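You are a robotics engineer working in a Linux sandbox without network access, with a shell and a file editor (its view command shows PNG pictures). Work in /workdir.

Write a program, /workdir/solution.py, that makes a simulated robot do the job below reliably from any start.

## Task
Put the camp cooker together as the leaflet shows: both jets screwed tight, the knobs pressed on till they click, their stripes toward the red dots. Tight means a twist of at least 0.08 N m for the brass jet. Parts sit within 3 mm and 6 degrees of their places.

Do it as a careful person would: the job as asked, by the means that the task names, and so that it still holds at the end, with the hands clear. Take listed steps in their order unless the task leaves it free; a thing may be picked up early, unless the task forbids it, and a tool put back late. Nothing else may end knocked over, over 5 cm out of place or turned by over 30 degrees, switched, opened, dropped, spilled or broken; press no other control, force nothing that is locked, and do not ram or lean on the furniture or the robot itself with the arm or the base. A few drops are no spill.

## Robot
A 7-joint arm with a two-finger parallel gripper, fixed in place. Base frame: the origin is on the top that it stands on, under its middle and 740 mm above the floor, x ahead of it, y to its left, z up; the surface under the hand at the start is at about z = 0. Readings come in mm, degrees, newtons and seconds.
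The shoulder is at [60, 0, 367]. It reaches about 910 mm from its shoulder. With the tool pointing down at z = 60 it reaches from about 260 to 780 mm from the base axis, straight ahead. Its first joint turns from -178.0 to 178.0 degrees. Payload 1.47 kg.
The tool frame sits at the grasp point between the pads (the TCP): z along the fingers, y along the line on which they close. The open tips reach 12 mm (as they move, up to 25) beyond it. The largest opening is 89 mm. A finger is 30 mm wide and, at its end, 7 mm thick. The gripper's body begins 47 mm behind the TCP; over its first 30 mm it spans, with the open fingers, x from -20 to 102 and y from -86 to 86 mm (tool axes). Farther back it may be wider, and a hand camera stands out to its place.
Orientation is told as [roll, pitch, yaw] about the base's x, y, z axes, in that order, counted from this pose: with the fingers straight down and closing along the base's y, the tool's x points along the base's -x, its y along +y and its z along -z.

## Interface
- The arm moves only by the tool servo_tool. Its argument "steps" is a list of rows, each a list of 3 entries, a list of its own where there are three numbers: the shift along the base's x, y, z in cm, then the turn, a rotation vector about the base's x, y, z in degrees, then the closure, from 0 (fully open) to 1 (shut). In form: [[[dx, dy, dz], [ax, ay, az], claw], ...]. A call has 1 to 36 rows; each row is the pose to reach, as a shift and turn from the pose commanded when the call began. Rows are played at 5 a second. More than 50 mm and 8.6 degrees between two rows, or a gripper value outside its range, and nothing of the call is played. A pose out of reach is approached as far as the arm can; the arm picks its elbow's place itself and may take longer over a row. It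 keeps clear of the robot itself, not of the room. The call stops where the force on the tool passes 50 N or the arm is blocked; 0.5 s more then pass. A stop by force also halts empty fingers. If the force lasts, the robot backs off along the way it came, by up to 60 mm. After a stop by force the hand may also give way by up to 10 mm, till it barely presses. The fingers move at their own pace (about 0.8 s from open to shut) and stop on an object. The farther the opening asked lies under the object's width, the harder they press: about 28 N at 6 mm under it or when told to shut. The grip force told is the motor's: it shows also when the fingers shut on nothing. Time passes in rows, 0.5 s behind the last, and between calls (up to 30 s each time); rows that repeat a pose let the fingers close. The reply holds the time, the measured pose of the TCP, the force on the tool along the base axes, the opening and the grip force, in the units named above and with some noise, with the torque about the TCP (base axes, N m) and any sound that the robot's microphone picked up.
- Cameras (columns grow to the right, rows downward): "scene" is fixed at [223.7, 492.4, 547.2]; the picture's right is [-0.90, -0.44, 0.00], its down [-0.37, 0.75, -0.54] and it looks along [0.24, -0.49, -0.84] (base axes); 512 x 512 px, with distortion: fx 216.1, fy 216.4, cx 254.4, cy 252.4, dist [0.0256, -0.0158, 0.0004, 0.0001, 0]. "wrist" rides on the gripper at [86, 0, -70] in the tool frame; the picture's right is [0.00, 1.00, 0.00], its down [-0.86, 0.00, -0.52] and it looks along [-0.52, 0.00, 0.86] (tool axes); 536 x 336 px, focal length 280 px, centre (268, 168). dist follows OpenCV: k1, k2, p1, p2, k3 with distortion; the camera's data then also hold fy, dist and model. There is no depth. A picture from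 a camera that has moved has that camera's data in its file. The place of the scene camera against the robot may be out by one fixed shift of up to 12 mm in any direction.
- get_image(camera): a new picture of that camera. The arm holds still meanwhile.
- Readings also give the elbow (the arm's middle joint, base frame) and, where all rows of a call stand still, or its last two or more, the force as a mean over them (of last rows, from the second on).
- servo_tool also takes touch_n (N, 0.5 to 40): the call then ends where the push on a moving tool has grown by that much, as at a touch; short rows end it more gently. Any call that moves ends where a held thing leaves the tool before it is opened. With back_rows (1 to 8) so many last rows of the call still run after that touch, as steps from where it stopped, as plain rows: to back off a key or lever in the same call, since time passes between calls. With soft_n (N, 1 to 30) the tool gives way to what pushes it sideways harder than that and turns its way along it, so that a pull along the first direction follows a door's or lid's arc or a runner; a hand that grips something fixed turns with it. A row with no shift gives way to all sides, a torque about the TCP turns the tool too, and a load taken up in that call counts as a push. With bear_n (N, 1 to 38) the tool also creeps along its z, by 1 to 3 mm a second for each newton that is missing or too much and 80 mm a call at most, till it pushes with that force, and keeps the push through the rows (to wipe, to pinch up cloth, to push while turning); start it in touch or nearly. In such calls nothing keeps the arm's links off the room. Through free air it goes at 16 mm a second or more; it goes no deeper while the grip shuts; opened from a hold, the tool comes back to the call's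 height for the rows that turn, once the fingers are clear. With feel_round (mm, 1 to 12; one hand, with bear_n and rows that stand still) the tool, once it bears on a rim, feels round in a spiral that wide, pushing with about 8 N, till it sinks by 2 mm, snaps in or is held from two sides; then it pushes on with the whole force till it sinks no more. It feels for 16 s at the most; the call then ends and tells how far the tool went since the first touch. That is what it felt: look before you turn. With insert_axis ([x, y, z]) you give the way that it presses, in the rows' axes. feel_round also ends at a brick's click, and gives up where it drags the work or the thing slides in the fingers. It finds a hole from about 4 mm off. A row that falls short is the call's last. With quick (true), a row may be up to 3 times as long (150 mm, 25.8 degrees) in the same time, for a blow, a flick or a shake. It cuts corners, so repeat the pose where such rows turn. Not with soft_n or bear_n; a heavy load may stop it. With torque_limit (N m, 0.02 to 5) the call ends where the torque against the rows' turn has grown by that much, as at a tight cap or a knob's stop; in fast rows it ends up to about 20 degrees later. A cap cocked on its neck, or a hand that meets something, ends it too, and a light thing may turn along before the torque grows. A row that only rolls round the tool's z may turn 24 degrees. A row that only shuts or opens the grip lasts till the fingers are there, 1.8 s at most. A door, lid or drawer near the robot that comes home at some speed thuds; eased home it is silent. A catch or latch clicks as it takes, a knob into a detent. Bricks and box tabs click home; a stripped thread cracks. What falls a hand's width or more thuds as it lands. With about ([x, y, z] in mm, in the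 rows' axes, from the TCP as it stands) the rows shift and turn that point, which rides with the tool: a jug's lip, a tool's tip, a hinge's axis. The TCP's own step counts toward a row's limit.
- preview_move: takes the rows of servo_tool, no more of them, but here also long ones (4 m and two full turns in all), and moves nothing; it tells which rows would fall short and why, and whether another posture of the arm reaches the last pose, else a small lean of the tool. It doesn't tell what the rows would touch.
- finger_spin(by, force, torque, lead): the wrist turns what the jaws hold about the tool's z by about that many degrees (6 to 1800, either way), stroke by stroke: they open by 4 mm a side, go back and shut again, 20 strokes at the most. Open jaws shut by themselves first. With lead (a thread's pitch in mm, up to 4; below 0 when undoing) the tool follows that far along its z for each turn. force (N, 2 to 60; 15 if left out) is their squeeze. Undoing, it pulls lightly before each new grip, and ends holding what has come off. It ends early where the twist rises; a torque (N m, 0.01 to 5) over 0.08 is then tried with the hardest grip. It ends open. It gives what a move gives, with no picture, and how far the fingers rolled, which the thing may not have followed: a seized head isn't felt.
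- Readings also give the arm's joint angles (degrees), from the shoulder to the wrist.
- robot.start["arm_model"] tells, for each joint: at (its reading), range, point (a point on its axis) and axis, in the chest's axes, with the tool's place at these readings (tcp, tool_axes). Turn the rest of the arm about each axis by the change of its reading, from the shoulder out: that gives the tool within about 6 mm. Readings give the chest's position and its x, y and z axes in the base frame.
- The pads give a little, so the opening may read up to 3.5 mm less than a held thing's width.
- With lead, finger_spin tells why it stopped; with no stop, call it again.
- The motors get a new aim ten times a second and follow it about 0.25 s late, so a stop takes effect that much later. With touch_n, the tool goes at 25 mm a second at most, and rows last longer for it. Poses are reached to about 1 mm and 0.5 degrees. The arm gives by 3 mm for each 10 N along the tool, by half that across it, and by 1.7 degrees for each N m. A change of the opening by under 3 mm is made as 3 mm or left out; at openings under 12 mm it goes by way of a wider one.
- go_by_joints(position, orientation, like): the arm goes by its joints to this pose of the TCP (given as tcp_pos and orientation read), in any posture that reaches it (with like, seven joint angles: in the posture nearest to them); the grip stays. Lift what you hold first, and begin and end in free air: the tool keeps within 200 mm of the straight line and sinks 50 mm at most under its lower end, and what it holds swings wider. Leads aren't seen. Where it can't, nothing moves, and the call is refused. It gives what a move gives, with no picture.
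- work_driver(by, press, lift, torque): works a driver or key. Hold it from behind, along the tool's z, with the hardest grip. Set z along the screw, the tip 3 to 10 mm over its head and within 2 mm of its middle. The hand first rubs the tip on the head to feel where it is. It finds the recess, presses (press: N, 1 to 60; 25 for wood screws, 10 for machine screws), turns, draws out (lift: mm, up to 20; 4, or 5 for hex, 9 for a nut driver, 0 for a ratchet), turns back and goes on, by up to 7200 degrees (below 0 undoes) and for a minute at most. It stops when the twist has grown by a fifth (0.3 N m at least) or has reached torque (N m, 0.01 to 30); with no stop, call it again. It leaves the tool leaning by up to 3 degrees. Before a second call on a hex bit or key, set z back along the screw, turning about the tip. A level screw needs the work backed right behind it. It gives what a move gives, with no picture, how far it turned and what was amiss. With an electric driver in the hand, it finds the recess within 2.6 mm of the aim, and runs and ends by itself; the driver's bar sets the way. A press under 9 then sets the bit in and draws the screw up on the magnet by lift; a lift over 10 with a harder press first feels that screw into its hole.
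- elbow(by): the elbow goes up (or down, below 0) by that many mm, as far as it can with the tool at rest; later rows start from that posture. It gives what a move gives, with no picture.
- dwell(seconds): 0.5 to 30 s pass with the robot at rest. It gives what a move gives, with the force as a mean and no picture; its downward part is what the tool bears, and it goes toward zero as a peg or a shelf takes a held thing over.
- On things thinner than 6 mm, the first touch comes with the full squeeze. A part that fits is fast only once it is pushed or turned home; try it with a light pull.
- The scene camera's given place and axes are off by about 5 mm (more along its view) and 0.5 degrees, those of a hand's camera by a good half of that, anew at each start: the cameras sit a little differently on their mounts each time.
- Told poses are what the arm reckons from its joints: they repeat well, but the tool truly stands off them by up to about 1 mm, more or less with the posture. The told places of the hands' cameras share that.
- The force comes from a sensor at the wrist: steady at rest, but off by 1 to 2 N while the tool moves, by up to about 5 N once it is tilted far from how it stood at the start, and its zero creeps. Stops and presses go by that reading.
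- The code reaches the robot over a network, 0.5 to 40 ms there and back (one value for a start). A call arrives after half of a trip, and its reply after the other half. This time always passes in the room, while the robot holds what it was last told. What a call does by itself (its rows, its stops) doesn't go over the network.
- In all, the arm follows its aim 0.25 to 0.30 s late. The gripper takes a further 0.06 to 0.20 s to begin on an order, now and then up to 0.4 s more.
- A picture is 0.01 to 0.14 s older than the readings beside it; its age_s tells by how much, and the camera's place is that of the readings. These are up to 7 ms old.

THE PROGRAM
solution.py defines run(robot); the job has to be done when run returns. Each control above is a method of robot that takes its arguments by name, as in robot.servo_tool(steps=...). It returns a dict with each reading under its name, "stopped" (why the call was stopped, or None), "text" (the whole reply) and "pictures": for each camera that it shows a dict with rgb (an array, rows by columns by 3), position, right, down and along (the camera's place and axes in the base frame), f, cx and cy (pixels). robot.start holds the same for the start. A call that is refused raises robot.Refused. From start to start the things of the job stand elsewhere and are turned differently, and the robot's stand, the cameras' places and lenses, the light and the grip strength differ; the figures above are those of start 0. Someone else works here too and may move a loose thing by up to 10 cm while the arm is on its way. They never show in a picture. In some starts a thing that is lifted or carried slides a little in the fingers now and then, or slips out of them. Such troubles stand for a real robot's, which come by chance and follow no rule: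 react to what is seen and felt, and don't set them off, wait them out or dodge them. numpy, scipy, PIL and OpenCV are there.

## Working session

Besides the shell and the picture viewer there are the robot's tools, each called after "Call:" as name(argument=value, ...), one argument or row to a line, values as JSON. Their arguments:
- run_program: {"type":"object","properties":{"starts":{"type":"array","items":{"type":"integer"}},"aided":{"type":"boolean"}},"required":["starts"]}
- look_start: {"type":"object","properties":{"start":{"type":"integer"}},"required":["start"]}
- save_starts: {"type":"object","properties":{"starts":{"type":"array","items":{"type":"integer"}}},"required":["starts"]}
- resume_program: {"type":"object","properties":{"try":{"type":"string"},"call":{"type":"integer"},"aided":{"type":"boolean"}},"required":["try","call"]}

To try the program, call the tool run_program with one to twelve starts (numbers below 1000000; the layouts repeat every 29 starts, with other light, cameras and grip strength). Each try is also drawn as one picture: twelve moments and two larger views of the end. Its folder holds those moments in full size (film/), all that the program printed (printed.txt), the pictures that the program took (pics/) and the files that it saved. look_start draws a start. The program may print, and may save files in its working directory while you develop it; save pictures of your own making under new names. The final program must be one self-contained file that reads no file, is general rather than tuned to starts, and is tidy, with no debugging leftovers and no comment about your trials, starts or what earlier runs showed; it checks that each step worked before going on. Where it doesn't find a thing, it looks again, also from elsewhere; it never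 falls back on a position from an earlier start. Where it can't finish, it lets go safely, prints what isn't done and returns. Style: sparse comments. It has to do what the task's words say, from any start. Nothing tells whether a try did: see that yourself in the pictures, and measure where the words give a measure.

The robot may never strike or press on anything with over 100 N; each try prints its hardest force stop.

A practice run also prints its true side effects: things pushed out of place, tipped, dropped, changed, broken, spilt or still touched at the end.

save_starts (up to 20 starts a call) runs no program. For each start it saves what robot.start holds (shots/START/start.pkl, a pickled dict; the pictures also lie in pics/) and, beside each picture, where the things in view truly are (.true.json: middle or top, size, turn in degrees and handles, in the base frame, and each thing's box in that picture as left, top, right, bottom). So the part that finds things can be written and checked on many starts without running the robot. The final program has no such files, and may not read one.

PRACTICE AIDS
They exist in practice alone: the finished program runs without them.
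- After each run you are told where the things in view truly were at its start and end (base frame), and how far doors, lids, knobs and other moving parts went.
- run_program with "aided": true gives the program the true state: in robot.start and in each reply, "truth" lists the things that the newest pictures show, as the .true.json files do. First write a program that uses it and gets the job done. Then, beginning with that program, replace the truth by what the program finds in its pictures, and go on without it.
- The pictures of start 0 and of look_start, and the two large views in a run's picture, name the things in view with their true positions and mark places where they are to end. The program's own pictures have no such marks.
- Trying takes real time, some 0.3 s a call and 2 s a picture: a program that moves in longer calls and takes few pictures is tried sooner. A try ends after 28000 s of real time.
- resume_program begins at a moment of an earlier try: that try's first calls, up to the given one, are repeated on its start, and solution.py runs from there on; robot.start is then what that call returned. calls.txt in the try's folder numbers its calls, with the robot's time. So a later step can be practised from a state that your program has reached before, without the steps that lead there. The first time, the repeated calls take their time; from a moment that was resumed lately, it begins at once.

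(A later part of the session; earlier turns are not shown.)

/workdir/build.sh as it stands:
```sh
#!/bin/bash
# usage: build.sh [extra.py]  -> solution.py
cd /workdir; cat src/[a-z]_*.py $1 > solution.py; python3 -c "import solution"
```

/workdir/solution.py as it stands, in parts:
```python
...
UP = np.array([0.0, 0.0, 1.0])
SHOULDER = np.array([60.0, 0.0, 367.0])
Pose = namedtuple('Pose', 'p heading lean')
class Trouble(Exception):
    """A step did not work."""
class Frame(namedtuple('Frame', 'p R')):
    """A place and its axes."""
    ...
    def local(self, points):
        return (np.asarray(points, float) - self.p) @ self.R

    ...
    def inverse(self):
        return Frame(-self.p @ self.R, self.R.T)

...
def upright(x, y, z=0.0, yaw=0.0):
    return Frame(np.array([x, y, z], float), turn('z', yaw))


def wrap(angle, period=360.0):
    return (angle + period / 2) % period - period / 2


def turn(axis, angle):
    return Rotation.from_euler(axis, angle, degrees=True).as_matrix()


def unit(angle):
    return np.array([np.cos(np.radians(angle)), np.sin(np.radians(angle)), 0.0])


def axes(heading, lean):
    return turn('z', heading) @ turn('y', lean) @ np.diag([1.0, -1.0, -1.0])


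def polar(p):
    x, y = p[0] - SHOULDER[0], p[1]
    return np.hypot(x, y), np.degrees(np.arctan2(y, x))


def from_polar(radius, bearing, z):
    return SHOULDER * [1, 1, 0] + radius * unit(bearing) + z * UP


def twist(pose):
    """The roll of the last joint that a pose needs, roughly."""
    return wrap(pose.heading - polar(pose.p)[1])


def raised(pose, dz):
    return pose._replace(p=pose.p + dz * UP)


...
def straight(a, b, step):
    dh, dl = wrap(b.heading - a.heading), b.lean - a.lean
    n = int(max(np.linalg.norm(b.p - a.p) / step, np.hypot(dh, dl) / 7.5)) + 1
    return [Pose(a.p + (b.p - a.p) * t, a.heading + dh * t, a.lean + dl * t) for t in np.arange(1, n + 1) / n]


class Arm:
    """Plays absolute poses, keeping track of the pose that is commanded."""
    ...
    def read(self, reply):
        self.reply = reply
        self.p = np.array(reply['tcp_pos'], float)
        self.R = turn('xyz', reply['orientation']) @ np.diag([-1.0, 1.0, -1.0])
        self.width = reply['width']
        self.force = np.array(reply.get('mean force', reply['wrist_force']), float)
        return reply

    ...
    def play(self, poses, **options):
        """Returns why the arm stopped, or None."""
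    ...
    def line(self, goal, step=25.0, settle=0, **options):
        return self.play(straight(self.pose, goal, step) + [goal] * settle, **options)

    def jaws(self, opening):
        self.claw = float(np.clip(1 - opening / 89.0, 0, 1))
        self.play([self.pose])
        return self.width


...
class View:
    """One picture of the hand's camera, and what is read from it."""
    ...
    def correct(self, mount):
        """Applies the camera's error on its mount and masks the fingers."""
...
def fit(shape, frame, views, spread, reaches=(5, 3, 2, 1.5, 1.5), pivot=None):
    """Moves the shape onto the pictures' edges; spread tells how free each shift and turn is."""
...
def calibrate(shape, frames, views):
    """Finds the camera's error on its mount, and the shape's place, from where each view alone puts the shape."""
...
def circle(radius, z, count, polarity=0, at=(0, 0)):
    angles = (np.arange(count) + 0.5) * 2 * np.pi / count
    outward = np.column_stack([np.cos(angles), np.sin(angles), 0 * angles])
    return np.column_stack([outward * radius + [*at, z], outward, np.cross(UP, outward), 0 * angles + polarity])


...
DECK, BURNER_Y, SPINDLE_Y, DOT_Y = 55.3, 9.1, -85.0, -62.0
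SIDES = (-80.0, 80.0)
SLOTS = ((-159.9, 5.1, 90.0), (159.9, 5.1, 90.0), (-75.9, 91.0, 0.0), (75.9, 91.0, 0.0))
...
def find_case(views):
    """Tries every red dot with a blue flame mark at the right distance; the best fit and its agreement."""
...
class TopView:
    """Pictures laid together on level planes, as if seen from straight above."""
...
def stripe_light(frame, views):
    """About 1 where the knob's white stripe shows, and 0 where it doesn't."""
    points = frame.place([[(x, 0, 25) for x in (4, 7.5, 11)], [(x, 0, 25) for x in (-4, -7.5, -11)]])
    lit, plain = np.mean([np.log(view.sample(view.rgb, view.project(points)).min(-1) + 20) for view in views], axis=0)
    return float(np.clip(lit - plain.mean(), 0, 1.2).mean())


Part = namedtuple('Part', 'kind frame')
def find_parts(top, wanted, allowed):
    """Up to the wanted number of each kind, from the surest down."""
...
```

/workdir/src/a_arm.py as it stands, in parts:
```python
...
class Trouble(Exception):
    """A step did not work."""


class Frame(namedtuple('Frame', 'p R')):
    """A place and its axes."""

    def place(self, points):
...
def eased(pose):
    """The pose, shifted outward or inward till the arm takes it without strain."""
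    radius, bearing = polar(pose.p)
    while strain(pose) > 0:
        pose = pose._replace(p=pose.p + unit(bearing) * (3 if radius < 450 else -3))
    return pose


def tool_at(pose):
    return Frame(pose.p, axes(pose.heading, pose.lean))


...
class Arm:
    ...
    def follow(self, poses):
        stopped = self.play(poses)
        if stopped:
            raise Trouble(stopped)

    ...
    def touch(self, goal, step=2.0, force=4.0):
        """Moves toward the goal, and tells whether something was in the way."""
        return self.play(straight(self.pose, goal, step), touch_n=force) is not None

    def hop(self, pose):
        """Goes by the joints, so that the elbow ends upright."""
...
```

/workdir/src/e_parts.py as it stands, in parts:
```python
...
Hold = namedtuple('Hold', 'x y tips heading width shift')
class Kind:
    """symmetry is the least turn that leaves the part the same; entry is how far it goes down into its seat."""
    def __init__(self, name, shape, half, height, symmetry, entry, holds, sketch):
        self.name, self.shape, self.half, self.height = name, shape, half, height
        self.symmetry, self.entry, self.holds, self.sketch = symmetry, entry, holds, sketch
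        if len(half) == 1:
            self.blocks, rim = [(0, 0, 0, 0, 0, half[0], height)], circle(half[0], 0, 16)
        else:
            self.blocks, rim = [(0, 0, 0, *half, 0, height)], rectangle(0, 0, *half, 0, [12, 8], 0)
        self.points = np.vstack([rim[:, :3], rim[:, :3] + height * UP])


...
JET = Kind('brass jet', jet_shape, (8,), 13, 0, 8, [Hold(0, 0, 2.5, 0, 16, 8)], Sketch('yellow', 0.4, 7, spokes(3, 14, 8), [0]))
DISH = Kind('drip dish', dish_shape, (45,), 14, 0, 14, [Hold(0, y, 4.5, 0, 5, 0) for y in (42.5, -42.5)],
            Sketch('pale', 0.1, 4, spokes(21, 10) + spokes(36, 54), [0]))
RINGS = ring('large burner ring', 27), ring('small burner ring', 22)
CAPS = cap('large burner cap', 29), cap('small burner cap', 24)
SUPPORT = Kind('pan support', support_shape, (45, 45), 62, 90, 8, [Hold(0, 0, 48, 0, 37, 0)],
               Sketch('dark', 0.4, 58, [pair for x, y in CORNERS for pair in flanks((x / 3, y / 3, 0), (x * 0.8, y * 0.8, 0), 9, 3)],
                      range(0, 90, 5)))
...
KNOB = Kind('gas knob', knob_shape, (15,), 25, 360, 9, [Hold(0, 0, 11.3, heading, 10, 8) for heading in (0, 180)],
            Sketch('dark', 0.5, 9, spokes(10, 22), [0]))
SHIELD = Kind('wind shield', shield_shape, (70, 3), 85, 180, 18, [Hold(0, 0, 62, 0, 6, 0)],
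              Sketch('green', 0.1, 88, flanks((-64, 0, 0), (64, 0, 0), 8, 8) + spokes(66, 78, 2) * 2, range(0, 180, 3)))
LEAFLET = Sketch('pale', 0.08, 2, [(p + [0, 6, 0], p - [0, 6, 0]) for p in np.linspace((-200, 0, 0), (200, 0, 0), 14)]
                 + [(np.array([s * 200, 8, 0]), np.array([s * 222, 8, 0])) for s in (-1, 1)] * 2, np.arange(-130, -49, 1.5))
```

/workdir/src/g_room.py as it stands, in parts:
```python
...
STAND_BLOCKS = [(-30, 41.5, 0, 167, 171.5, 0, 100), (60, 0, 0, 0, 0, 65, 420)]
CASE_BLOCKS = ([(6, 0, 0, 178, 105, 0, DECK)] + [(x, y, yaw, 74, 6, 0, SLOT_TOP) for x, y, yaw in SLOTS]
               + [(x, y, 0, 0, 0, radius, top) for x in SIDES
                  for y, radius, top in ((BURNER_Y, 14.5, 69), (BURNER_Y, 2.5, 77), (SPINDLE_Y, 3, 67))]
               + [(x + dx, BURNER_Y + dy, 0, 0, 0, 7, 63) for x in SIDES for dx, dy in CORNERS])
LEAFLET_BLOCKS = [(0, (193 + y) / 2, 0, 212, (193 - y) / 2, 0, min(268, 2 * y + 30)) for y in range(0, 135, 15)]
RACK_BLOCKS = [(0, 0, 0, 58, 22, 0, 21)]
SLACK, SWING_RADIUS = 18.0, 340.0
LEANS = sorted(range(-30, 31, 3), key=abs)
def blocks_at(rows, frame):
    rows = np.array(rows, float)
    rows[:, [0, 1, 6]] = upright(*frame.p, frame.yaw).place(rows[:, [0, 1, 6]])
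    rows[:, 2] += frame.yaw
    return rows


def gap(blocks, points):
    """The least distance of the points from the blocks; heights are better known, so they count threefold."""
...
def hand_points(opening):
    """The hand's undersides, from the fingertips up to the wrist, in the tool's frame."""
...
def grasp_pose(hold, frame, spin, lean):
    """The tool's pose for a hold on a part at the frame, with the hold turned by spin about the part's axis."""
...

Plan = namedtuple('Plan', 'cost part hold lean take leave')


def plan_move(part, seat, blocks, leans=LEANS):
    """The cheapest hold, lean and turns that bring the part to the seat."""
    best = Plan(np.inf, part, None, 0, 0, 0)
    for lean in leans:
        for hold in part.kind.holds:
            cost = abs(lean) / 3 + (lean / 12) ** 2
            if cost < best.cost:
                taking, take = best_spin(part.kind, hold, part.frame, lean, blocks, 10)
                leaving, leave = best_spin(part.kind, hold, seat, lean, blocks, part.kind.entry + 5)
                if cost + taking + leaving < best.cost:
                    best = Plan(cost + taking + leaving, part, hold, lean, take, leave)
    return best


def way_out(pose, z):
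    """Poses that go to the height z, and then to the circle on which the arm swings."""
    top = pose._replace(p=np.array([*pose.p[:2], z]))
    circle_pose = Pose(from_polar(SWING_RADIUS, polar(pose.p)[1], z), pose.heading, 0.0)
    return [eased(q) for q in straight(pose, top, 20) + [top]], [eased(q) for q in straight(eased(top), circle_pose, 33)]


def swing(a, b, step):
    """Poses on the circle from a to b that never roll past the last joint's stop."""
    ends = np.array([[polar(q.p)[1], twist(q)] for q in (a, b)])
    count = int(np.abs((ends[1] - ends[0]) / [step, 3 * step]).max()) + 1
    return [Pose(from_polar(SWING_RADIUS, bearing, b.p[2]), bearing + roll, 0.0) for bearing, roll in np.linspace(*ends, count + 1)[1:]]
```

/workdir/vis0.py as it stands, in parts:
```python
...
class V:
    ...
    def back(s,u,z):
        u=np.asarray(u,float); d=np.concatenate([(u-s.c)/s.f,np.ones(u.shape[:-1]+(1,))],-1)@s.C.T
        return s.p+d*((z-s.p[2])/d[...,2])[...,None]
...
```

```bash
cd /workdir; python3 - <<'E'
s=open('/workdir/src/g_room.py').read()
s=s.replace("def plan_move(part, seat, blocks, leans=LEANS):","def plan_move(part, seat, blocks, holds, leans):").replace("for hold in part.kind.holds:","for hold in holds:")
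s=s.replace("Plan = namedtuple('Plan', 'cost part hold lean take leave')","Plan = namedtuple('Plan', 'cost part seat hold lean take leave')")
s=s.replace("Plan(np.inf, part, None, 0, 0, 0)","Plan(np.inf, part, seat, None, 0, 0, 0)").replace("leaving, part, hold, lean,","leaving, part, seat, hold, lean,")
s=s.replace('''def way_out(''','''def plan_seating(part, seat, blocks):
    """A jet is screwed in about the tool's axis, so it must be held upright."""
    return plan_move(part, seat, blocks, part.kind.holds, [0] if part.kind is JET else LEANS)


def plan_detour(part, seat, blocks, table):
    """Sets the part down on a free spot between known places on the table, turned so that it can be seated from there."""
    spots = [(a + b) / 2 * [1, 1, 0] for i, a in enumerate(table) for b in table[i:] if 290 < polar(a + b - SHOULDER)[0] / 2 < 540]
    patch = np.vstack([circle(radius, 0, 16)[:, :3] for radius in (0, 25, 50)])
    spots.sort(key=lambda spot: -gap(blocks, patch + spot) + abs(polar(spot)[0] - 380) / 20)
    best = Plan(np.inf, part, seat, None, 0, 0, 0)
    for spot in spots[:3]:
        for yaw in (90, -90):
            rest = upright(*spot, polar(spot)[1] + yaw)
            if gap(blocks, rest.place(part.kind.points)) > 15:
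                plan = plan_move(part, rest, blocks, part.kind.holds + part.kind.spare_holds, LEANS)
                cost = plan.cost + plan_seating(Part(part.kind, rest), seat, blocks).cost + DETOUR
                if cost < best.cost:
                    best = plan._replace(cost=cost)
    return best


def way_out(''')
s=s.replace("SLACK, SWING_RADIUS = 18.0, 340.0","SLACK, SWING_RADIUS, DETOUR = 18.0, 340.0, 6.0")
open('/workdir/src/g_room.py','w').write(s)
s=open('/workdir/src/e_parts.py').read()
s=s.replace("self.holds, self.sketch = symmetry, entry, holds, sketch\n","self.holds, self.sketch = symmetry, entry, holds, sketch\n        self.spare_holds = []\n")
s=s.replace("SHIELD = Kind(","KNOB.spare_holds = [Hold(0, 0, 2.5, heading, 29.4, 8) for heading in range(0, 360, 30)]\nSHIELD = Kind(")
open('/workdir/src/e_parts.py','w').write(s)
E
cat > src/h_job.py <<'E'


# ---------------------------------------------------------------- the job

STEPS = ([(kind, upright(x, y, z, yaw)) for kinds, y, z, yaw in (
    ((JET, JET), BURNER_Y, 69, 0), ((DISH, DISH), BURNER_Y, DECK, 0), (RINGS, BURNER_Y, 57.3, 0), (CAPS, BURNER_Y, 84.7, 0),
    ((SUPPORT, SUPPORT), BURNER_Y, DECK, 0), ((KNOB, KNOB), SPINDLE_Y, 57.5, 90)) for kind, x in zip(kinds, SIDES)]
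    + [(SHIELD, upright(x, y, DECK, yaw)) for x, y, yaw in SLOTS])
SEARCH = [(0, 0)] + [radius * unit(angle)[:2] for radius, angles in ((1.3, range(90, 450, 90)), (2.6, range(90, 450, 45))) for angle in angles]
Load = namedtuple('Load', 'kind hold held seen width')


class Job:
    def __init__(self, robot):
        self.robot, self.arm = robot, Arm(robot)
        self.mount, self.case, self.leaflet = np.zeros(6), None, None
        self.loose, self.table, self.rack = [], [], []
        self.todo, self.done = list(STEPS), []
        self.load = None

    def look(self):
        view = View(self.robot.get_image(camera='wrist')['pictures']['wrist'], self.arm.tool, self.arm.width)
        view.correct(self.mount)
        return view

    def blocks(self, without=None):
        rows = [np.array(STAND_BLOCKS, float)] + [blocks_at(RACK_BLOCKS, frame) for frame in self.rack]
        rows += [blocks_at(part.kind.blocks, part.frame) for part in self.loose if part is not without]
        if self.case:
            rows += [blocks_at(CASE_BLOCKS, self.case)] + [blocks_at(kind.blocks, self.case * seat) for kind, seat in self.done]
        if self.leaflet:
            rows.append(blocks_at(LEAFLET_BLOCKS, self.leaflet))
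        return np.vstack(rows)

    def travel(self, goal):
        """Goes up, round the robot and down again, as low as is clear."""
        arm, start, goal, blocks = self.arm, self.arm.pose, eased(goal), self.blocks()
        points = hand_points(arm.width)
        if self.load:
            points = np.vstack([points, self.load.held.place(self.load.kind.points)])
        low = max(start.p[2], goal.p[2], 115 + points[:, 2].max())
        near = np.linalg.norm((goal.p - start.p)[:2]) < 90 and abs(twist(goal) - twist(start)) < 25
        for z in np.arange(low, max(low + 1, 400), 15):
            (up, out), (down, back) = way_out(start, z), way_out(goal, z)
            across = [eased(q) for q in straight(up[-1], down[-1], 25)]
            way = across if near else out + swing(out[-1], back[-1], 4) + back
            if all(gap(blocks, tool_at(q).place(points) - 15 * UP) > 20 for q in way):
                break
        down = down[::-1] + [goal, goal]
        if near:
            return arm.follow(up + across + down)
        arm.follow(up + out)
        for pose in swing(out[-1], back[-1], 70):
            arm.hop(pose)
        arm.follow(back[::-1] + down)

    # ------------------------------------------------------------ looking round

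    def look_round(self):
        """Pictures of the whole table from above: an outer arc and an inner one."""
        arm, views = self.arm, []
        side = 1 if polar(arm.tool.p)[1] < 0 else -1
        arm.follow(way_out(arm.pose, 370)[0])
        for radius, z, lean, bearings in ((470, 370, -28, np.linspace(-76, 76, 5)), (390, 330, -5, np.linspace(70, -70, 5))):
            for bearing in side * bearings:
                arm.hop(Pose(from_polar(radius, bearing, z), bearing, lean))
                arm.follow([arm.pose])
                views.append(self.look())
        return views

    def look_at_case(self, case):
        """Close pictures from several sides, which also tell how the camera sits on its mount."""
        middle, views = case.p + DECK * UP, []
        bearing = polar(middle)[1]
        for heading, lean, height in ((100, -10, 170), (0, -20, 190), (0, 10, 130), (-100, -10, 170)):
            R = axes(bearing + heading, lean)
            camera, sight = R @ [86, 0, -70], R @ [-0.39, 0, 0.93]
            self.travel(Pose(middle + sight * (height + camera[2]) / sight[2] - camera, bearing + heading, lean))
            views.append(self.look())
        found = [(view, frame) for view in views for frame, merit in [find_case([view])] if merit > 0.25]
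        if len(found) < 3:
            raise Trouble('the cooker does not show clearly')
        views, frames = zip(*found)
        self.case, self.mount = calibrate(case_shape, frames, views)
        return list(views)

    def survey(self):
        """Finds the cooker, the leaflet and the parts that are still to be fitted."""
        self.arm.jaws(89)
        views = self.look_round()
        case, merit = find_case(views)
        if merit < 0.15:
            raise Trouble('the cooker was not found')
        self.case = case
        self.leaflet = self.find_leaflet(TopView(views, (250, -500), (850, 500)))
        if not self.done:
            views += self.look_at_case(case)
            for view in views:
                view.correct(self.mount)
        top = TopView(views, (-150, -750), (850, 750))
        self.loose = find_parts(top, [kind for kind, _ in self.todo], self.open_table(top))
        self.table += [part.frame.p for part in self.loose]
        self.rack = [part.frame for part in self.loose if part.kind is SHIELD]

    def find_leaflet(self, top):
        x = top.points[..., 0]
        peaks = top.peaks(LEAFLET, 1, (x > 400) & (x < 680) & self.open_table(top, leaflet=False))
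        return peaks[0][1] if peaks else self.leaflet

    def open_table(self, top, leaflet=True):
        points = np.insert(top.points, 2, 0, axis=-1)
        taken = np.all(np.abs(self.case.local(points)[..., :2]) < [186, 110], axis=-1)
        taken |= (points[..., 0] < 130) & (np.abs(points[..., 1] - 42) < 167)
        if leaflet and self.leaflet:
            x, y, _ = np.moveaxis(self.leaflet.local(points), -1, 0)
            taken |= (np.abs(x) < 212) & (y > 0)
        return ~taken

    def find_again(self, part, view):
        """Where the part is now; it may have been moved a little way."""
        kind = part.kind
        frame, share = fit(kind.shape, part.frame, [view], (5, 5, 0, 0, 0, 6 * bool(kind.symmetry)), (10, 7, 5, 3, 2, 1.5))
        if share > 0.6 and (kind is not KNOB or stripe_light(frame, [view]) > 0.4):
            return frame
        top = TopView([view], part.frame.p[:2] - 190, part.frame.p[:2] + 190)
        others = [other.frame.p for other in self.loose if other is not part]
        found = [new.frame for new in find_parts(top, [kind] * 4, self.open_table(top))
                 if all(np.linalg.norm((new.frame.p - p)[:2]) > 15 for p in others)]
        if not found:
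            raise Trouble(f'the {kind.name} is not where it was')
        return min(found, key=lambda frame: np.linalg.norm(frame.p - part.frame.p))

    # ------------------------------------------------------------ taking a part

    def choose(self, kind, seat):
        parts = [part for part in self.loose if part.kind is kind]
        if not parts:
            raise Trouble(f'no {kind.name} was found')
        plans = [plan_seating(part, seat, self.blocks(part)) for part in parts]
        if min(plan.cost for plan in plans) > 2 * DETOUR and kind is not SHIELD:
            plans += [plan_detour(part, seat, self.blocks(part), self.table) for part in parts]
        plan = min(plans, key=lambda plan: plan.cost)
        if plan.hold is None:
            raise Trouble(f'no clear way to move the {kind.name}')
        return plan

    def approach(self, kind, seat):
        """Stands over a part of the kind, and returns a plan that fits where the part is seen now."""
        for _ in range(4):
            plan = self.choose(kind, seat)
            self.arm.claw = 1 - (plan.hold.width + SLACK) / 89
            self.travel(raised(grasp_pose(plan.hold, plan.part.frame, plan.take, plan.lean), 65))
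            part = Part(kind, self.find_again(plan.part, self.look()))
            self.loose = [part if other is plan.part else other for other in self.loose]
            change = plan.part.frame.inverse() * part.frame
            if np.linalg.norm(change.p) < 8 and abs(change.yaw) < 10:
                return plan._replace(part=part)
        raise Trouble(f'the {kind.name} is seen in a different place each time')

    def take(self, plan):
        arm, kind, hold = self.arm, plan.part.kind, plan.hold
        pose = grasp_pose(hold, plan.part.frame, plan.take, plan.lean)
        arm.line(raised(pose, min(kind.height - hold.tips + 8, 30)))
        if arm.touch(pose, 4):
            raise Trouble(f'something is in the way of the {kind.name}')
        arm.jaws(0)
        arm.play([pose])
        if abs(arm.width - hold.width) > 2.5:
            raise Trouble(f'the {kind.name} was not gripped')
        view = self.look()
        frame, _ = fit(kind.shape, plan.part.frame, [view], (1, 1, 0, 0, 0, 2 * bool(kind.symmetry)), (4, 3, 2, 1.5))
        held, meant = arm.tool.inverse() * frame, tool_at(pose).inverse() * plan.part.frame
        held = Frame(np.array([held.p[0], meant.p[1], held.p[2]]), held.R if hold in kind.spare_holds else meant.R)
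        self.loose = [part for part in self.loose if part is not plan.part]
        self.load = Load(kind, hold, held, self.in_hand(kind, held, view)[0], arm.width)
        arm.line(raised(pose, 22 if kind is SHIELD else 8), 8)

    @staticmethod
    def in_hand(kind, held, view):
        """The held part's place in the tool's frame; it can slide and turn between the pads."""
        pads = Frame(view.tool.place([0, 0, 15]), view.tool.R)
        frame, share = fit(kind.shape, view.tool * held, [view], (4, 1, 4, 2, 8, 1), (6, 4, 3, 2, 1.5), pads)
        return view.tool.inverse() * frame, share

    # ------------------------------------------------------------ fitting a part

    def pose_at(self, seat, heading, lean):
        """The tool's pose, near the given heading and lean, that stands the held part at the seat."""
        kind, held = self.load.kind, self.load.held
        R = axes(heading, lean) @ held.R
        lean -= np.degrees(np.arcsin(R[:, 2] @ unit(heading)))
        if kind.symmetry:
            heading -= wrap(Frame(seat.p, R).yaw - seat.yaw, kind.symmetry)
        return Pose(seat.p - axes(heading, lean) @ held.p, heading, lean)

    def check_load(self, view):
        load = self.load
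        if self.arm.width < load.width - 2.5:
            self.load = None
            raise Trouble(f'the {load.kind.name} slipped out of the fingers')
        seen, share = self.in_hand(load.kind, load.seen, view)

    def check_case(self, view):
        case, share = fit(case_shape, self.case, [view], (3, 3, 1, 0.1, 0.1, 0.5))
        if share < 0.4:
            case, merit = find_case([view])
            if merit < 0.15:
                raise Trouble('the cooker is not where it was')
        self.case = case

    def lower(self, pose, rest=0.0):
        """Feels round till the held part goes down into its seat."""
        arm, entry = self.arm, self.load.kind.entry
        for offset in SEARCH:
            aim = pose._replace(p=pose.p + turn('z', pose.heading) @ [*offset, 0])
            arm.line(raised(aim, entry + 4))
            aim = aim._replace(p=aim.p + (arm.aim.p - arm.tool.p) * [1, 1, 0])
            arm.follow([raised(aim, entry + 4)])
            if not arm.touch(raised(aim, -5)):
                raise Trouble(f'the {self.load.kind.name} meets nothing at its seat')
            if arm.tool.p[2] - pose.p[2] < rest + entry / 2:
                return
            arm.line(raised(arm.pose, 3))
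        raise Trouble(f'the {self.load.kind.name} does not go into its seat')

    def screw(self):
        arm, top = self.arm, self.arm.tool.p[2]
        for _ in range(4):
            reply = arm.read(self.robot.finger_spin(by=1080, lead=1.0, torque=0.12))
            arm.aim, arm.claw = arm.tool, 1 - arm.width / 89
            if 'twist' in (reply['stopped'] or ''):
                return
        raise Trouble('the jet does not get tight')

    def press(self):
        arm, pose = self.arm, self.arm.pose
        for depth in np.arange(1, 12) * 0.8:
            if 'snap' in arm.heard or arm.force[2] > 42 or arm.play([raised(pose, -depth)]):
                break
        arm.line(pose)
        if 'snap' not in arm.heard:
            raise Trouble('the knob does not click')

    def let_go(self):
        """Opens a little and draws back upward."""
        arm, load = self.arm, self.load
        arm.jaws(load.hold.width + SLACK)
        self.load = None
        arm.line(raised(arm.pose, min(load.kind.height - load.hold.tips + 6, 28)), 10)

    def set_down(self, plan):
        kind = plan.part.kind
        pose = self.pose_at(plan.seat, plan.seat.yaw + plan.leave + plan.hold.heading, plan.lean)
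        self.travel(raised(pose, 20))
        self.arm.touch(raised(pose, -4))
        frame = self.arm.tool * self.load.held
        self.let_go()
        self.loose.append(Part(kind, upright(*frame.p[:2], 0, frame.yaw)))

    def seat(self, plan, seat):
        arm, kind = self.arm, plan.part.kind
        heading = plan.seat.yaw + plan.leave + plan.hold.heading
        self.travel(raised(self.pose_at(self.case * seat, heading, plan.lean), kind.entry + 35))
        view = self.look()
        self.check_load(view)
        self.check_case(view)
        arm.heard = ''
        self.lower(self.pose_at(self.case * seat, heading, plan.lean), 6 if kind is JET else 0)
        if kind is JET:
            self.screw()
        if kind is KNOB:
            self.press()
        self.let_go()
        arm.follow(way_out(arm.pose, arm.pose.p[2] + 35)[0])
        self.check_seated(kind, seat, self.look())

    def check_seated(self, kind, seat, view):
        place = self.case * seat
        frame, share = fit(kind.shape, place, [view], (3, 3, 0, 0, 0, 4 * bool(kind.symmetry)))

    def fit_part(self, kind, seat):
        for _ in range(3):
            place = self.case * seat
            plan = self.approach(kind, place)
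            self.take(plan)
            if plan.seat is place:
                return self.seat(plan, seat)
            self.set_down(plan)
        raise Trouble(f'the {kind.name} cannot be held as its seat needs')

    def retire(self):
        pose = self.arm.pose
        self.arm.follow(sum(way_out(pose, max(pose.p[2], 300)), []))


def run(robot):
    job = Job(robot)
    job.survey()
    while job.todo:
        job.fit_part(*job.todo[0])
        job.done.append(job.todo.pop(0))
    job.retire()
E
cat > dbg.py <<'E'


# ======== development log (not part of the final file)
np.set_printoptions(precision=1, suppress=True, linewidth=200)
import pickle as _pk, traceback as _tb, time as _time
_J = {}
def _log(*a): print('[%d %.0fs]' % (_J.get('n', 0), _J.get('t', 0)), *a)
def _wrap(cls, name, after=None, before=None):
    f = getattr(cls, name) if isinstance(cls, type) else cls[name]
    def g(*a, **k):
        if before: before(*a, **k)
        r = f(*a, **k)
        if after: after(r, *a, **k)
        return r
    setattr(cls, name, g) if isinstance(cls, type) else cls.__setitem__(name, g)
class _R:
    Refused = None
    def __init__(s, r): s.r = r; s.start = r.start; s.Refused = r.Refused
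    def __getattr__(s, name):
        def call(**k):
            _J['n'] = _J.get('n', 0) + 1
            o = getattr(s.r, name)(**k); _J['t'] = o.get('t', _J.get('t', 0))
            if 'truth' in o: _J['truth'] = o['truth']
            if 'joint angles' in o: _J['last'] = o
            st = o.get('stopped')
            if name == 'finger_spin': _log('spin', o['tcp_pos'], st and st[:60], o.get('fingers rolled'), o.get('strokes'), o['wrist_torque'], o['width'])
            elif (st and 'changed by as much' not in st) or 'out of reach' in o['text']: _log('STOP', name, st, o['tcp_pos'], o['wrist_force'], o['joint angles'], o['text'][-150:].replace('\n', '|') if not st else '')
            if 'heard' in o: _log('heard', o['heard'], o['wrist_force'])
            return o
        return call
def _fit_log(r, shape, frame, views, spread, *a, **k):
    if _J.get('fit'):
        d = frame.inverse() * r[0]; ax = views[0].tool.R
        _log('   ', _J['fit'], (r[0].p - frame.p) @ ax, Rotation.from_matrix(r[0].R @ frame.R.T).as_rotvec(degrees=True) @ ax, '%.2f' % r[1])
_wrap(globals(), 'fit', _fit_log)
def _tag(name):
    f = getattr(Job, name)
    def g(*a, **k):
        old = _J.get('fit'); _J['fit'] = name
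        try: return f(*a, **k)
        finally: _J['fit'] = old
    setattr(Job, name, g)
for _n in ('find_again', 'take', 'check_load', 'check_case', 'check_seated'): _tag(_n)
def _mute(name):
    f = globals()[name]
    def g(*a, **k):
        old = _J.get('fit'); _J['fit'] = None
        try: return f(*a, **k)
        finally: _J['fit'] = old
    globals()[name] = g
_mute('find_parts'); _mute('find_case')
def _plan_log(p, job, kind, seat):
    a, b = grasp_pose(p.hold, p.part.frame, p.take, p.lean), grasp_pose(p.hold, p.seat, p.leave, p.lean)
    _log(kind.name.upper(), p.part.frame.p[:2], 'cost %.0f lean %d' % (p.cost, p.lean), 'detour' * (p.seat is not seat), *['r%d b%d t%d' % (*polar(q.p), twist(q)) for q in (a, b)])
_wrap(Job, 'choose', _plan_log)
def _touch_log(r, arm, goal, *a, **k):
    if r: _log('    touch', arm.tool.p - goal.p, arm.force, 'w', arm.width)
_wrap(Arm, 'touch', _touch_log)
_wrap(Job, 'take', lambda r, job, plan: _log('    width', job.arm.width))
_wrap(Job, 'survey', lambda r, job: _log('SURVEY', len(job.loose), 'of', len(job.todo), job.case.p, '%.1f' % job.case.yaw, job.mount, job.leaflet and job.leaflet.p))
def _trouble(s, *a): Exception.__init__(s, *a); _log('TROUBLE', *a)
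Trouble.__init__ = _trouble
_run = run
def run(robot):
    t0 = _time.process_time()
    try: _run(_R(robot))
    except Trouble: print(_tb.format_exc()[-600:])
    _log('END cpu %.0f' % (_time.process_time() - t0))
E
./build.sh dbg.py; python3 -c "exec(open('solution.py').read())"
```

```text
(no output)
```

Call:
run_program(
  starts=[1],
)

```text
start 1: the program ran to its end; ended at 587 s after 292 calls; force stops 0; side effects: none; picture: runs/019_start1/film.png
truly, at the start (base frame, mm): cooker case middle [351.0, 59.0, 39.0], turned -107.0 degrees; drip dish middle [312.0, 544.0, 7.0], turned 102.0 degrees; large burner ring middle [315.0, -477.0, 17.0], turned -54.0 degrees; large burner cap middle [165.0, -400.0, 8.0], turned -10.0 degrees; pan support middle [62.0, 320.0, 31.0], turned -16.0 degrees; drip dish middle [435.0, -272.0, 7.0], turned -112.0 degrees; small burner ring middle [247.0, -222.0, 17.0], turned 168.0 degrees; small burner cap middle [254.0, -380.0, 8.0], turned 148.0 degrees; pan support middle [450.0, -444.0, 31.0], turned 154.0 degrees; wind shield middle [244.0, 368.0, 49.0], turned -94.0 degrees; wind shield middle [286.0, 365.0, 49.0], turned -94.0 degrees; wind shield middle [328.0, 362.0, 49.0], turned -94.0 degrees; wind shield middle [370.0, 359.0, 49.0], turned -94.0 degrees; gas knob middle [23.0, -282.0, 13.0], turned -66.0 degrees; gas knob middle [540.0, -293.0, 13.0], turned 34.0 degrees; cooker leaflet middle [641.0, 11.0, 133.0], turned -89.0 degrees
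truly, at the end (base frame, mm): cooker case middle [350.0, 59.0, 39.0], turned -107.0 degrees; drip dish middle [387.0, 138.0, 62.0], turned 38.0 degrees; large burner ring middle [387.0, 139.0, 74.0], turned 29.0 degrees; large burner cap middle [387.0, 139.0, 93.0], turned 93.0 degrees; pan support middle [387.0, 138.0, 86.0], turned -107.0 degrees; drip dish middle [340.0, -15.0, 62.0], turned -90.0 degrees; small burner ring middle [340.0, -15.0, 74.0], turned -150.0 degrees; small burner cap middle [341.0, -15.0, 93.0], turned -150.0 degrees; pan support middle [340.0, -14.0, 86.0], turned 163.0 degrees; wind shield middle [244.0, 368.0, 49.0], turned -94.0 degrees; wind shield middle [286.0, 365.0, 49.0], turned -94.0 degrees; wind shield middle [328.0, 362.0, 49.0], turned -94.0 degrees; wind shield middle [370.0, 359.0, 49.0], turned -94.0 degrees; gas knob middle [23.0, -282.0, 13.0], turned -66.0 degrees; gas knob middle [582.0, -257.0, 13.0], turned 35.0 degrees; cooker leaflet middle [641.0, 11.0, 133.0], turned -89.0 degrees
] w 58.1
[218 490s]     check_seated [-0.   0.4 -0. ] [-0. -0.  0.] 0.81
[218 490s] SMALL BURNER CAP [ 252.5 -380.2] cost 0 lean 0  r426 b-63 t3 r280 b-3 t6
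[223 499s]     find_again [ 0.2 -0.5  0. ] [-0. -0. -0.] 1.00
[228 504s]     take [-0.9 -0.2 -0. ] [ 0. -0.  0.] 0.50
[228 504s]     take [ 1.2  0.1 -0.7] [ 0.  -0.9 -0. ] 0.65
[229 506s]     width 47.2
[233 512s]     check_load [-0.5  0.2  2.1] [-0.1  0.2  0. ] 0.83
[233 512s]     check_case [-0.3 -0.3  0.1] [ 0.  0. -0.] 0.70
[236 516s]     touch [0.7 0.2 7. ] [-0.3 -0.7  0.6] w 47.2
[240 519s]     check_seated [ 0.8  0.5 -0. ] [ 0. -0.  0.] 0.79
[240 519s] PAN SUPPORT [ 61.2 319. ] cost 0 lean 0  r319 b89 t-15 r354 b22 t-39
[245 526s]     find_again [0.7 0.1 0. ] [ 0.  -0.  -0.1] 0.80
[250 531s]     take [ 0.2 -0.   0. ] [ 0. -0. -0.] 0.72
[250 531s]     take [-0.1  0.1  0. ] [-0.  -0.3 -0.2] 0.76
[251 532s]     width 36.7
[255 538s]     check_load [-0.   0.3 -0.1] [-0.1 -0.1  0.1] 0.74
[255 538s]     check_case [ 0.2  0.1 -0.2] [ 0. -0.  0.] 0.78
[258 542s]     touch [0.9 0.2 4.6] [-0.4 -0.6  0. ] w 36.5
[262 546s]     check_seated [0.2 0.3 0. ] [-0.  0.  0.] 0.62
[262 546s] PAN SUPPORT [ 448.5 -443.8] cost 0 lean 0  r589 b-48 t22 r279 b-3 t-13
[267 553s]     find_again [ 0.5 -0.1 -0. ] [-0.  0. -0.] 0.81
[272 558s]     take [ 0.3 -0.1 -0. ] [-0.   0.  -0.2] 0.74
[272 558s]     take [-0.1 -0.  -0.2] [ 0.  -0.2 -0. ] 0.75
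[273 560s]     width 36.5
[277 567s]     check_load [-0.4  0.1 -0.7] [-0.2 -0.1 -0.1] 0.70
[277 567s]     check_case [-0.2 -0.5  0.2] [ 0. -0.  0.] 0.69
[280 571s]     touch [ 0.7 -0.2  3.4] [ 0.2 -0.1 -1.3] w 36.5
[284 575s]     check_seated [ 0.6 -0.2  0. ] [ 0.   0.  -0.1] 0.64
[284 575s] GAS KNOB [ 538.7 -293.9] cost 2 lean 0  r561 b-31 t-22 r288 b35 t127
[288 582s]     find_again [ 0.1 -0.2 -0. ] [ 0.  -0.   1.5] 0.91
[292 587s] TROUBLE the gas knob was not gripped
eback (most recent call last):
  File "solution.py", line 1134, in run
    try: _run(_R(robot))
         ~~~~^^^^^^^^^^^
  File "solution.py", line 1066, in run
    job.fit_part(*job.todo[0])
    ~~~~~~~~~~~~^^^^^^^^^^^^^^
  File "solution.py", line 1051, in fit_part
    self.take(plan)
    ~~~~~~~~~^^^^^^
  File "solution.py", line 1080, in g
    r = f(*a, **k)
  File "solution.py", line 1108, in g
    try: return f(*a, **k)
                ~^^^^^^^^^
  File "solution.py", line 935, in take
    raise Trouble(f'the {kind.name} was not gripped')
<run_path>.Trouble: the gas knob was not gripped

[292 587s] END cpu 12
```

```bash
cd /workdir; cp solution.py /tmp/s19.py
head -105 runs/019_start1/printed.txt | cut -c1-150
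```

```text
[47 60s] SURVEY 16 of 16 [354.8  64.8   0.1] -106.8 [-1.2  0.7  2.1 -0.3 -0.   0.3] [546.  12.   0.]
[47 60s] BRASS JET [ 309.3 -296.4] cost 2 lean 0  r387 b-49 t0 r354 b23 t0
[51 76s]     find_again [ 0.8 -0.3 -0. ] [ 0.  0. -0.] 1.00
[56 80s]     take [-0.3  0.1  0. ] [ 0. -0. -0.] 0.86
[56 80s]     take [ 1.1  0.3 -1.2] [-0.2 -0.  -0. ] 0.77
[57 82s]     width 15.9
[62 89s]     check_load [-0.6  0.1  0.5] [0.  1.4 0. ] 1.00
[62 89s]     check_case [ 0.4  0.5 -0.2] [-0. -0. -0.] 0.91
[65 92s]     touch [-0.4  0.4  8.7] [-0.4  0.2  0.8] w 15.7
[66 153s] spin [386.7, 138.4, 96.7] None 1080.0 7 [0.03, -0.06, 0.01] 24.3
[67 188s] spin [387.3, 138.7, 95.5] the twist at the wrist rose to the torque asked for 337.0 4 [0.1, 0.02, 0.02] 24.3
[71 191s]     check_seated [ 0.3  0.3 -0. ] [ 0. -0.  0.] 0.97
[71 191s] BRASS JET [ 159.3 -166.2] cost 11 lean 9 detour r191 b-59 t0 r305 b-70 t0
[76 200s]     find_again [ 0.4 -1.1 -0.1] [-0.  0.  0.] 1.00
[81 204s]     take [-0.4 -0.2  0.1] [-0.  0.  0.] 0.50
[81 204s]     take [ 1.   0.2 -1. ] [-0.1 -0.3  0. ] 0.50
[82 205s]     width 15.7
[86 215s]     touch [ 0.3 -0.2  4.1] [ 0.2 -0.1  0.2] w 15.7
[88 217s] BRASS JET [ 165.4 -289.3] cost 1 lean 0  r307 b-69 t0 r281 b-2 t-3
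[90 220s]     find_again [ 0.   0.3 -0. ] [0. 0. 0.] 1.00
[95 225s]     take [ 0.1  0.8 -0. ] [ 0. -0.  0.] 0.45
[95 225s]     take [-0.   0.3  0. ] [-0.2 -0.3  0. ] 0.45
[96 226s]     width 15.7
[100 232s]     check_load [ 0.1 -0.1 -0.6] [ 0.1  0.2 -0. ] 1.00
[100 232s]     check_case [-0.7 -0.3  0.2] [-0. -0. -0.] 0.94
[103 235s]     touch [-0.5 -0.1 11.3] [-0.7  0.3  0.1] w 15.7
[104 295s] spin [339.6, -14.9, 100.1] None 1050.0 7 [-0.02, 0.0, 0.01] 24.3
[105 340s] spin [339.3, -14.2, 98.3] the twist at the wrist rose to the torque asked for 502.0 5 [-0.01, 0.02, 0.01] 24.3
[109 344s]     check_seated [ 0.7  0.9 -0. ] [ 0.  0. -0.] 1.00
[109 344s] DRIP DISH [311.6 542.2] cost 3 lean 0  r595 b61 t-1 r335 b16 t-23
[113 352s]     find_again [ 0.9  0.3 -0. ] [ 0. -0. -0.] 0.96
[118 357s]     take [-0.4  0.1  0. ] [ 0. -0. -0.] 0.89
[118 357s]     take [ 0.4  0.5 -0.6] [0.3 0.2 0. ] 0.94
[119 358s]     width 5.1
[123 366s]     check_load [0.1 0.5 0.2] [-0.4  0.1  0. ] 0.82
[123 366s]     check_case [-0.3  0.8 -0.2] [-0.  -0.   0.2] 0.74
[126 370s]     touch [-0.3  0.8  4.2] [-0.5 -0.4  1.1] w 5.1
[130 374s]     check_seated [0.3 0.7 0. ] [-0.  0.  0.] 0.89
[130 374s] DRIP DISH [ 434.  -271.8] cost 3 lean 0  r461 b-41 t1 r272 b-11 t-5
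[134 380s]     find_again [ 0.6 -0.2 -0. ] [ 0. -0. -0.] 0.95
[139 385s]     take [-0.2  0.8 -0. ] [ 0. -0. -0.] 0.96
[139 385s]     take [ 0.1  0.8 -0.2] [-0.1 -0.1  0. ] 0.96
[140 386s]     width 5.1
[144 392s]     check_load [ 0.   0.3 -0.5] [-0.4 -0.   0. ] 0.86
[144 392s]     check_case [-0.2 -0.4  0.3] [ 0.  0. -0.] 0.76
[147 397s]     touch [ 0.6 -0.   4.4] [ 0.4 -0.1  0.3] w 5.1
[151 400s]     check_seated [0.7 0.8 0. ] [-0. -0. -0.] 0.82
[151 400s] LARGE BURNER RING [ 313.4 -477.1] cost 0 lean 0  r540 b-62 t2 r354 b22 t0
[155 406s]     find_again [ 0.2 -0.3 -0. ] [ 0. -0. -0.] 0.99
[160 412s]     take [ 0.   0.3 -0. ] [-0. -0.  0.] 0.62
[160 412s]     take [ 3.4 -0.  -2.4] [ 0.2  1.8 -0. ] 0.79
[161 413s]     width 53.7
[166 422s]     check_load [-0.   0.1 -0.4] [-0.3  0.1  0. ] 0.79
[166 422s]     check_case [ 0.3  0.3 -0.4] [-0. -0. -0.] 0.85
[169 427s]     touch [0.6 0.3 4.1] [-0.3 -0.3  1. ] w 53.7
[173 431s]     check_seated [ 0.7 -0.4  0. ] [ 0. -0.  0.] 0.87
[173 431s] SMALL BURNER RING [ 245.9 -221.9] cost 0 lean 0  r289 b-50 t0 r280 b-3 t-4
[178 437s]     find_again [ 0.5 -0.6  0. ] [ 0. -0.  0.] 0.99
[183 442s]     take [-0.2 -0.4  0. ] [-0. -0.  0.] 0.53
[183 442s]     take [ 1.   0.2 -0.9] [-0.5  0.2  0. ] 0.68
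[184 444s]     width 44.0
[188 451s]     check_load [ 0.8 -0.3 -0.7] [ 0.5  0.7 -0. ] 0.83
[188 451s]     check_case [-0.7 -0.2  0.5] [ 0. -0. -0.] 0.72
[191 455s]     touch [ 0.3 -0.3  4.3] [ 0.  -0.3  0.7] w 44.0
[195 459s]     check_seated [ 0.4  1.  -0. ] [ 0. -0.  0.] 0.92
[195 459s] LARGE BURNER CAP [ 164.  -399.6] cost 0 lean 0  r412 b-75 t-4 r354 b23 t0
[200 468s]     find_again [-0.2 -0.4 -0. ] [-0. -0. -0.] 1.00
[205 473s]     take [ 0.4 -0.2 -0. ] [ 0. -0. -0.] 0.50
[205 473s]     take [ 0.1  0.  -0.5] [-0.3 -0.5 -0. ] 0.86
[206 474s]     width 58.1
[211 483s]     check_load [-0.7  0.1  0.1] [ 0.3 -0.   0. ] 0.89
[211 483s]     check_case [ 0.1  0.6 -0.3] [-0. -0.  0.] 0.82
[214 487s]     touch [ 0.3 -0.1  4.9] [-0.2 -0.1  0.7] w 58.1
[218 490s]     check_seated [-0.   0.4 -0. ] [-0. -0.  0.] 0.81
[218 490s] SMALL BURNER CAP [ 252.5 -380.2] cost 0 lean 0  r426 b-63 t3 r280 b-3 t6
[223 499s]     find_again [ 0.2 -0.5  0. ] [-0. -0. -0.] 1.00
[228 504s]     take [-0.9 -0.2 -0. ] [ 0. -0.  0.] 0.50
[228 504s]     take [ 1.2  0.1 -0.7] [ 0.  -0.9 -0. ] 0.65
[229 506s]     width 47.2
[233 512s]     check_load [-0.5  0.2  2.1] [-0.1  0.2  0. ] 0.83
[233 512s]     check_case [-0.3 -0.3  0.1] [ 0.  0. -0.] 0.70
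[236 516s]     touch [0.7 0.2 7. ] [-0.3 -0.7  0.6] w 47.2
[240 519s]     check_seated [ 0.8  0.5 -0. ] [ 0. -0.  0.] 0.79
[240 519s] PAN SUPPORT [ 61.2 319. ] cost 0 lean 0  r319 b89 t-15 r354 b22 t-39
[245 526s]     find_again [0.7 0.1 0. ] [ 0.  -0.  -0.1] 0.80
[250 531s]     take [ 0.2 -0.   0. ] [ 0. -0. -0.] 0.72
[250 531s]     take [-0.1  0.1  0. ] [-0.  -0.3 -0.2] 0.76
[251 532s]     width 36.7
[255 538s]     check_load [-0.   0.3 -0.1] [-0.1 -0.1  0.1] 0.74
[255 538s]     check_case [ 0.2  0.1 -0.2] [ 0. -0.  0.] 0.78
[258 542s]     touch [0.9 0.2 4.6] [-0.4 -0.6  0. ] w 36.5
[262 546s]     check_seated [0.2 0.3 0. ] [-0.  0.  0.] 0.62
[262 546s] PAN SUPPORT [ 448.5 -443.8] cost 0 lean 0  r589 b-48 t22 r279 b-3 t-13
[267 553s]     find_again [ 0.5 -0.1 -0. ] [-0.  0. -0.] 0.81
[272 558s]     take [ 0.3 -0.1 -0. ] [-0.   0.  -0.2] 0.74
[272 558s]     take [-0.1 -0.  -0.2] [ 0.  -0.2 -0. ] 0.75
[273 560s]     width 36.5
[277 567s]     check_load [-0.4  0.1 -0.7] [-0.2 -0.1 -0.1] 0.70
[277 567s]     check_case [-0.2 -0.5  0.2] [ 0. -0.  0.] 0.69
[280 571s]     touch [ 0.7 -0.2  3.4] [ 0.2 -0.1 -1.3] w 36.5
[284 575s]     check_seated [ 0.6 -0.2  0. ] [ 0.   0.  -0.1] 0.64
[284 575s] GAS KNOB [ 538.7 -293.9] cost 2 lean 0  r561 b-31 t-22 r288 b35 t127
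[288 582s]     find_again [ 0.1 -0.2 -0. ] [ 0.  -0.   1.5] 0.91
[292 587s] TROUBLE the gas knob was not gripped
eback (most recent call last):
```

```bash
cd /workdir; python3 - <<'E'
s=open('/workdir/src/h_job.py').read()
s=s.replace('''        seen, share = self.in_hand(load.kind, load.seen, view)
''','''        seen, share = self.in_hand(load.kind, load.seen, view)
        held = seen * load.seen.inverse() * load.held
        change = load.held.inverse() * held
        if share > 0.4 and (np.linalg.norm(change.p) > 1.4 or change.tilt > 2.5):
            self.load = load._replace(held=held, seen=seen)
''')
s=s.replace('''        if self.arm.width < load.width - 2.5:
            self.load = None
            raise''','''        if not self.holding():
            raise''')
s=s.replace('''    def check_load(self, view):''','''    def holding(self):
        return self.load is not None and self.arm.width > self.load.width - 2.5

    def check_load(self, view):''')
s=s.replace("6 if kind is JET else 0","1.5 if kind is JET else 0")
s=s.replace('''4 * bool(kind.symmetry)))

''','''4 * bool(kind.symmetry)))
        off = place.inverse() * frame
        if kind not in (JET, KNOB) and (share < 0.3 or np.linalg.norm(off.p) > 2.7 + 2 * (kind is SHIELD) or abs(off.yaw) > 5):
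            self.loose.append(Part(kind, frame))
            raise Trouble(f'the {kind.name} does not sit in its place')

''')
s=s.replace('''        if not found:
            raise Trouble(f'the {kind.name} is not where it was')''','''        if not found:
            raise Lost(f'the {kind.name} is not where it was')''')
s=s.replace("raise Trouble(f'no {kind.name} was found')","raise Lost(f'no {kind.name} was found')").replace("raise Trouble('the cooker is not where it was')","raise Lost('the cooker is not where it was')")
s=s.replace('''            raise Trouble(f'something is in the way of the {kind.name}')''','''            raise Lost(f'something is in the way of the {kind.name}')''')
a=s.index("    def retire(self)")
s=s[:a]+'''    def free_hand(self):
        """After a trouble: sets down what is held, opens and rises. Tells whether a part was lost."""
        arm, load = self.arm, self.load
        if self.holding():
            arm.play(way_out(arm.pose, max(arm.pose.p[2], 0) + 25)[0])
            self.set_down(Plan(0, Part(load.kind, load.source), load.source, load.hold, load.lean, load.take, load.take))
            return False
        self.load = None
        arm.jaws(max(arm.width, self.opening))
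        arm.play(way_out(arm.pose, max(arm.pose.p[2], 140))[0])
        return load is not None

    def retire(self):
        pose = self.arm.pose
        self.arm.follow(sum(way_out(pose, max(pose.p[2], 300)), []))


def run(robot):
    job, lost, failures = Job(robot), True, 0
    while job.todo and failures < 5:
        try:
            if failures:
                lost |= job.free_hand()
            if lost:
                job.survey()
                lost = False
            job.fit_part(*job.todo[0])
            job.done.append(job.todo.pop(0))
            failures = 0
        except (Trouble, robot.Refused) as trouble:
            lost |= isinstance(trouble, Lost)
            failures += 1
    job.free_hand()
    job.retire()
'''
s=s.replace("'kind hold held seen width'","'kind hold held seen width source lean take'").replace("view)[0], arm.width)","view)[0], arm.width, plan.part.frame, plan.lean, plan.take)")
s=s.replace("        self.load = None\n\n    def look(self)","        self.load, self.opening = None, 89.0\n\n    def look(self)")
s=s.replace("            self.arm.claw = 1 - (plan.hold.width + SLACK) / 89\n","            self.opening = plan.hold.width + SLACK\n            self.arm.claw = 1 - self.opening / 89\n")
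open('/workdir/src/h_job.py','w').write(s)
s=open('/workdir/src/a_arm.py').read()
s=s.replace('''    """A step did not work."""
''','''    """A step did not work."""


class Lost(Trouble):
    """Things are not where they were seen."""
''')
open('/workdir/src/a_arm.py','w').write(s)
s=open('/workdir/dbg.py').read()
s=s.replace("    _log('END cpu","    open('log.txt', 'w').write('\\n'.join(_L))\n    print('\\n'.join(l[:130] for l in _L if any(w in l for w in ('TROUBLE', 'STOP', 'SURVEY', 'detour'))))\n    print('END', _J['t'], 'todo', [k.name for k, _ in _J['job'].todo])\n    _log('END cpu")
s=s.replace("def _log(*a): print('[%d %.0fs]' % (_J.get('n', 0), _J.get('t', 0)), *a)","_L = []\ndef _log(*a): _L.append(' '.join(map(str, ('[%d %.0fs]' % (_J.get('n', 0), _J.get('t', 0)), *a))))")
s=s.replace("except Trouble: print","except Exception: print").replace("def _trouble(","_wrap(Job, '__init__', lambda r, job, robot: _J.update(job=job))\ndef _trouble(")
open('/workdir/dbg.py','w').write(s)
E
./build.sh dbg.py; python3 -c "exec(open('solution.py').read())"
```

```text
(no output)
```

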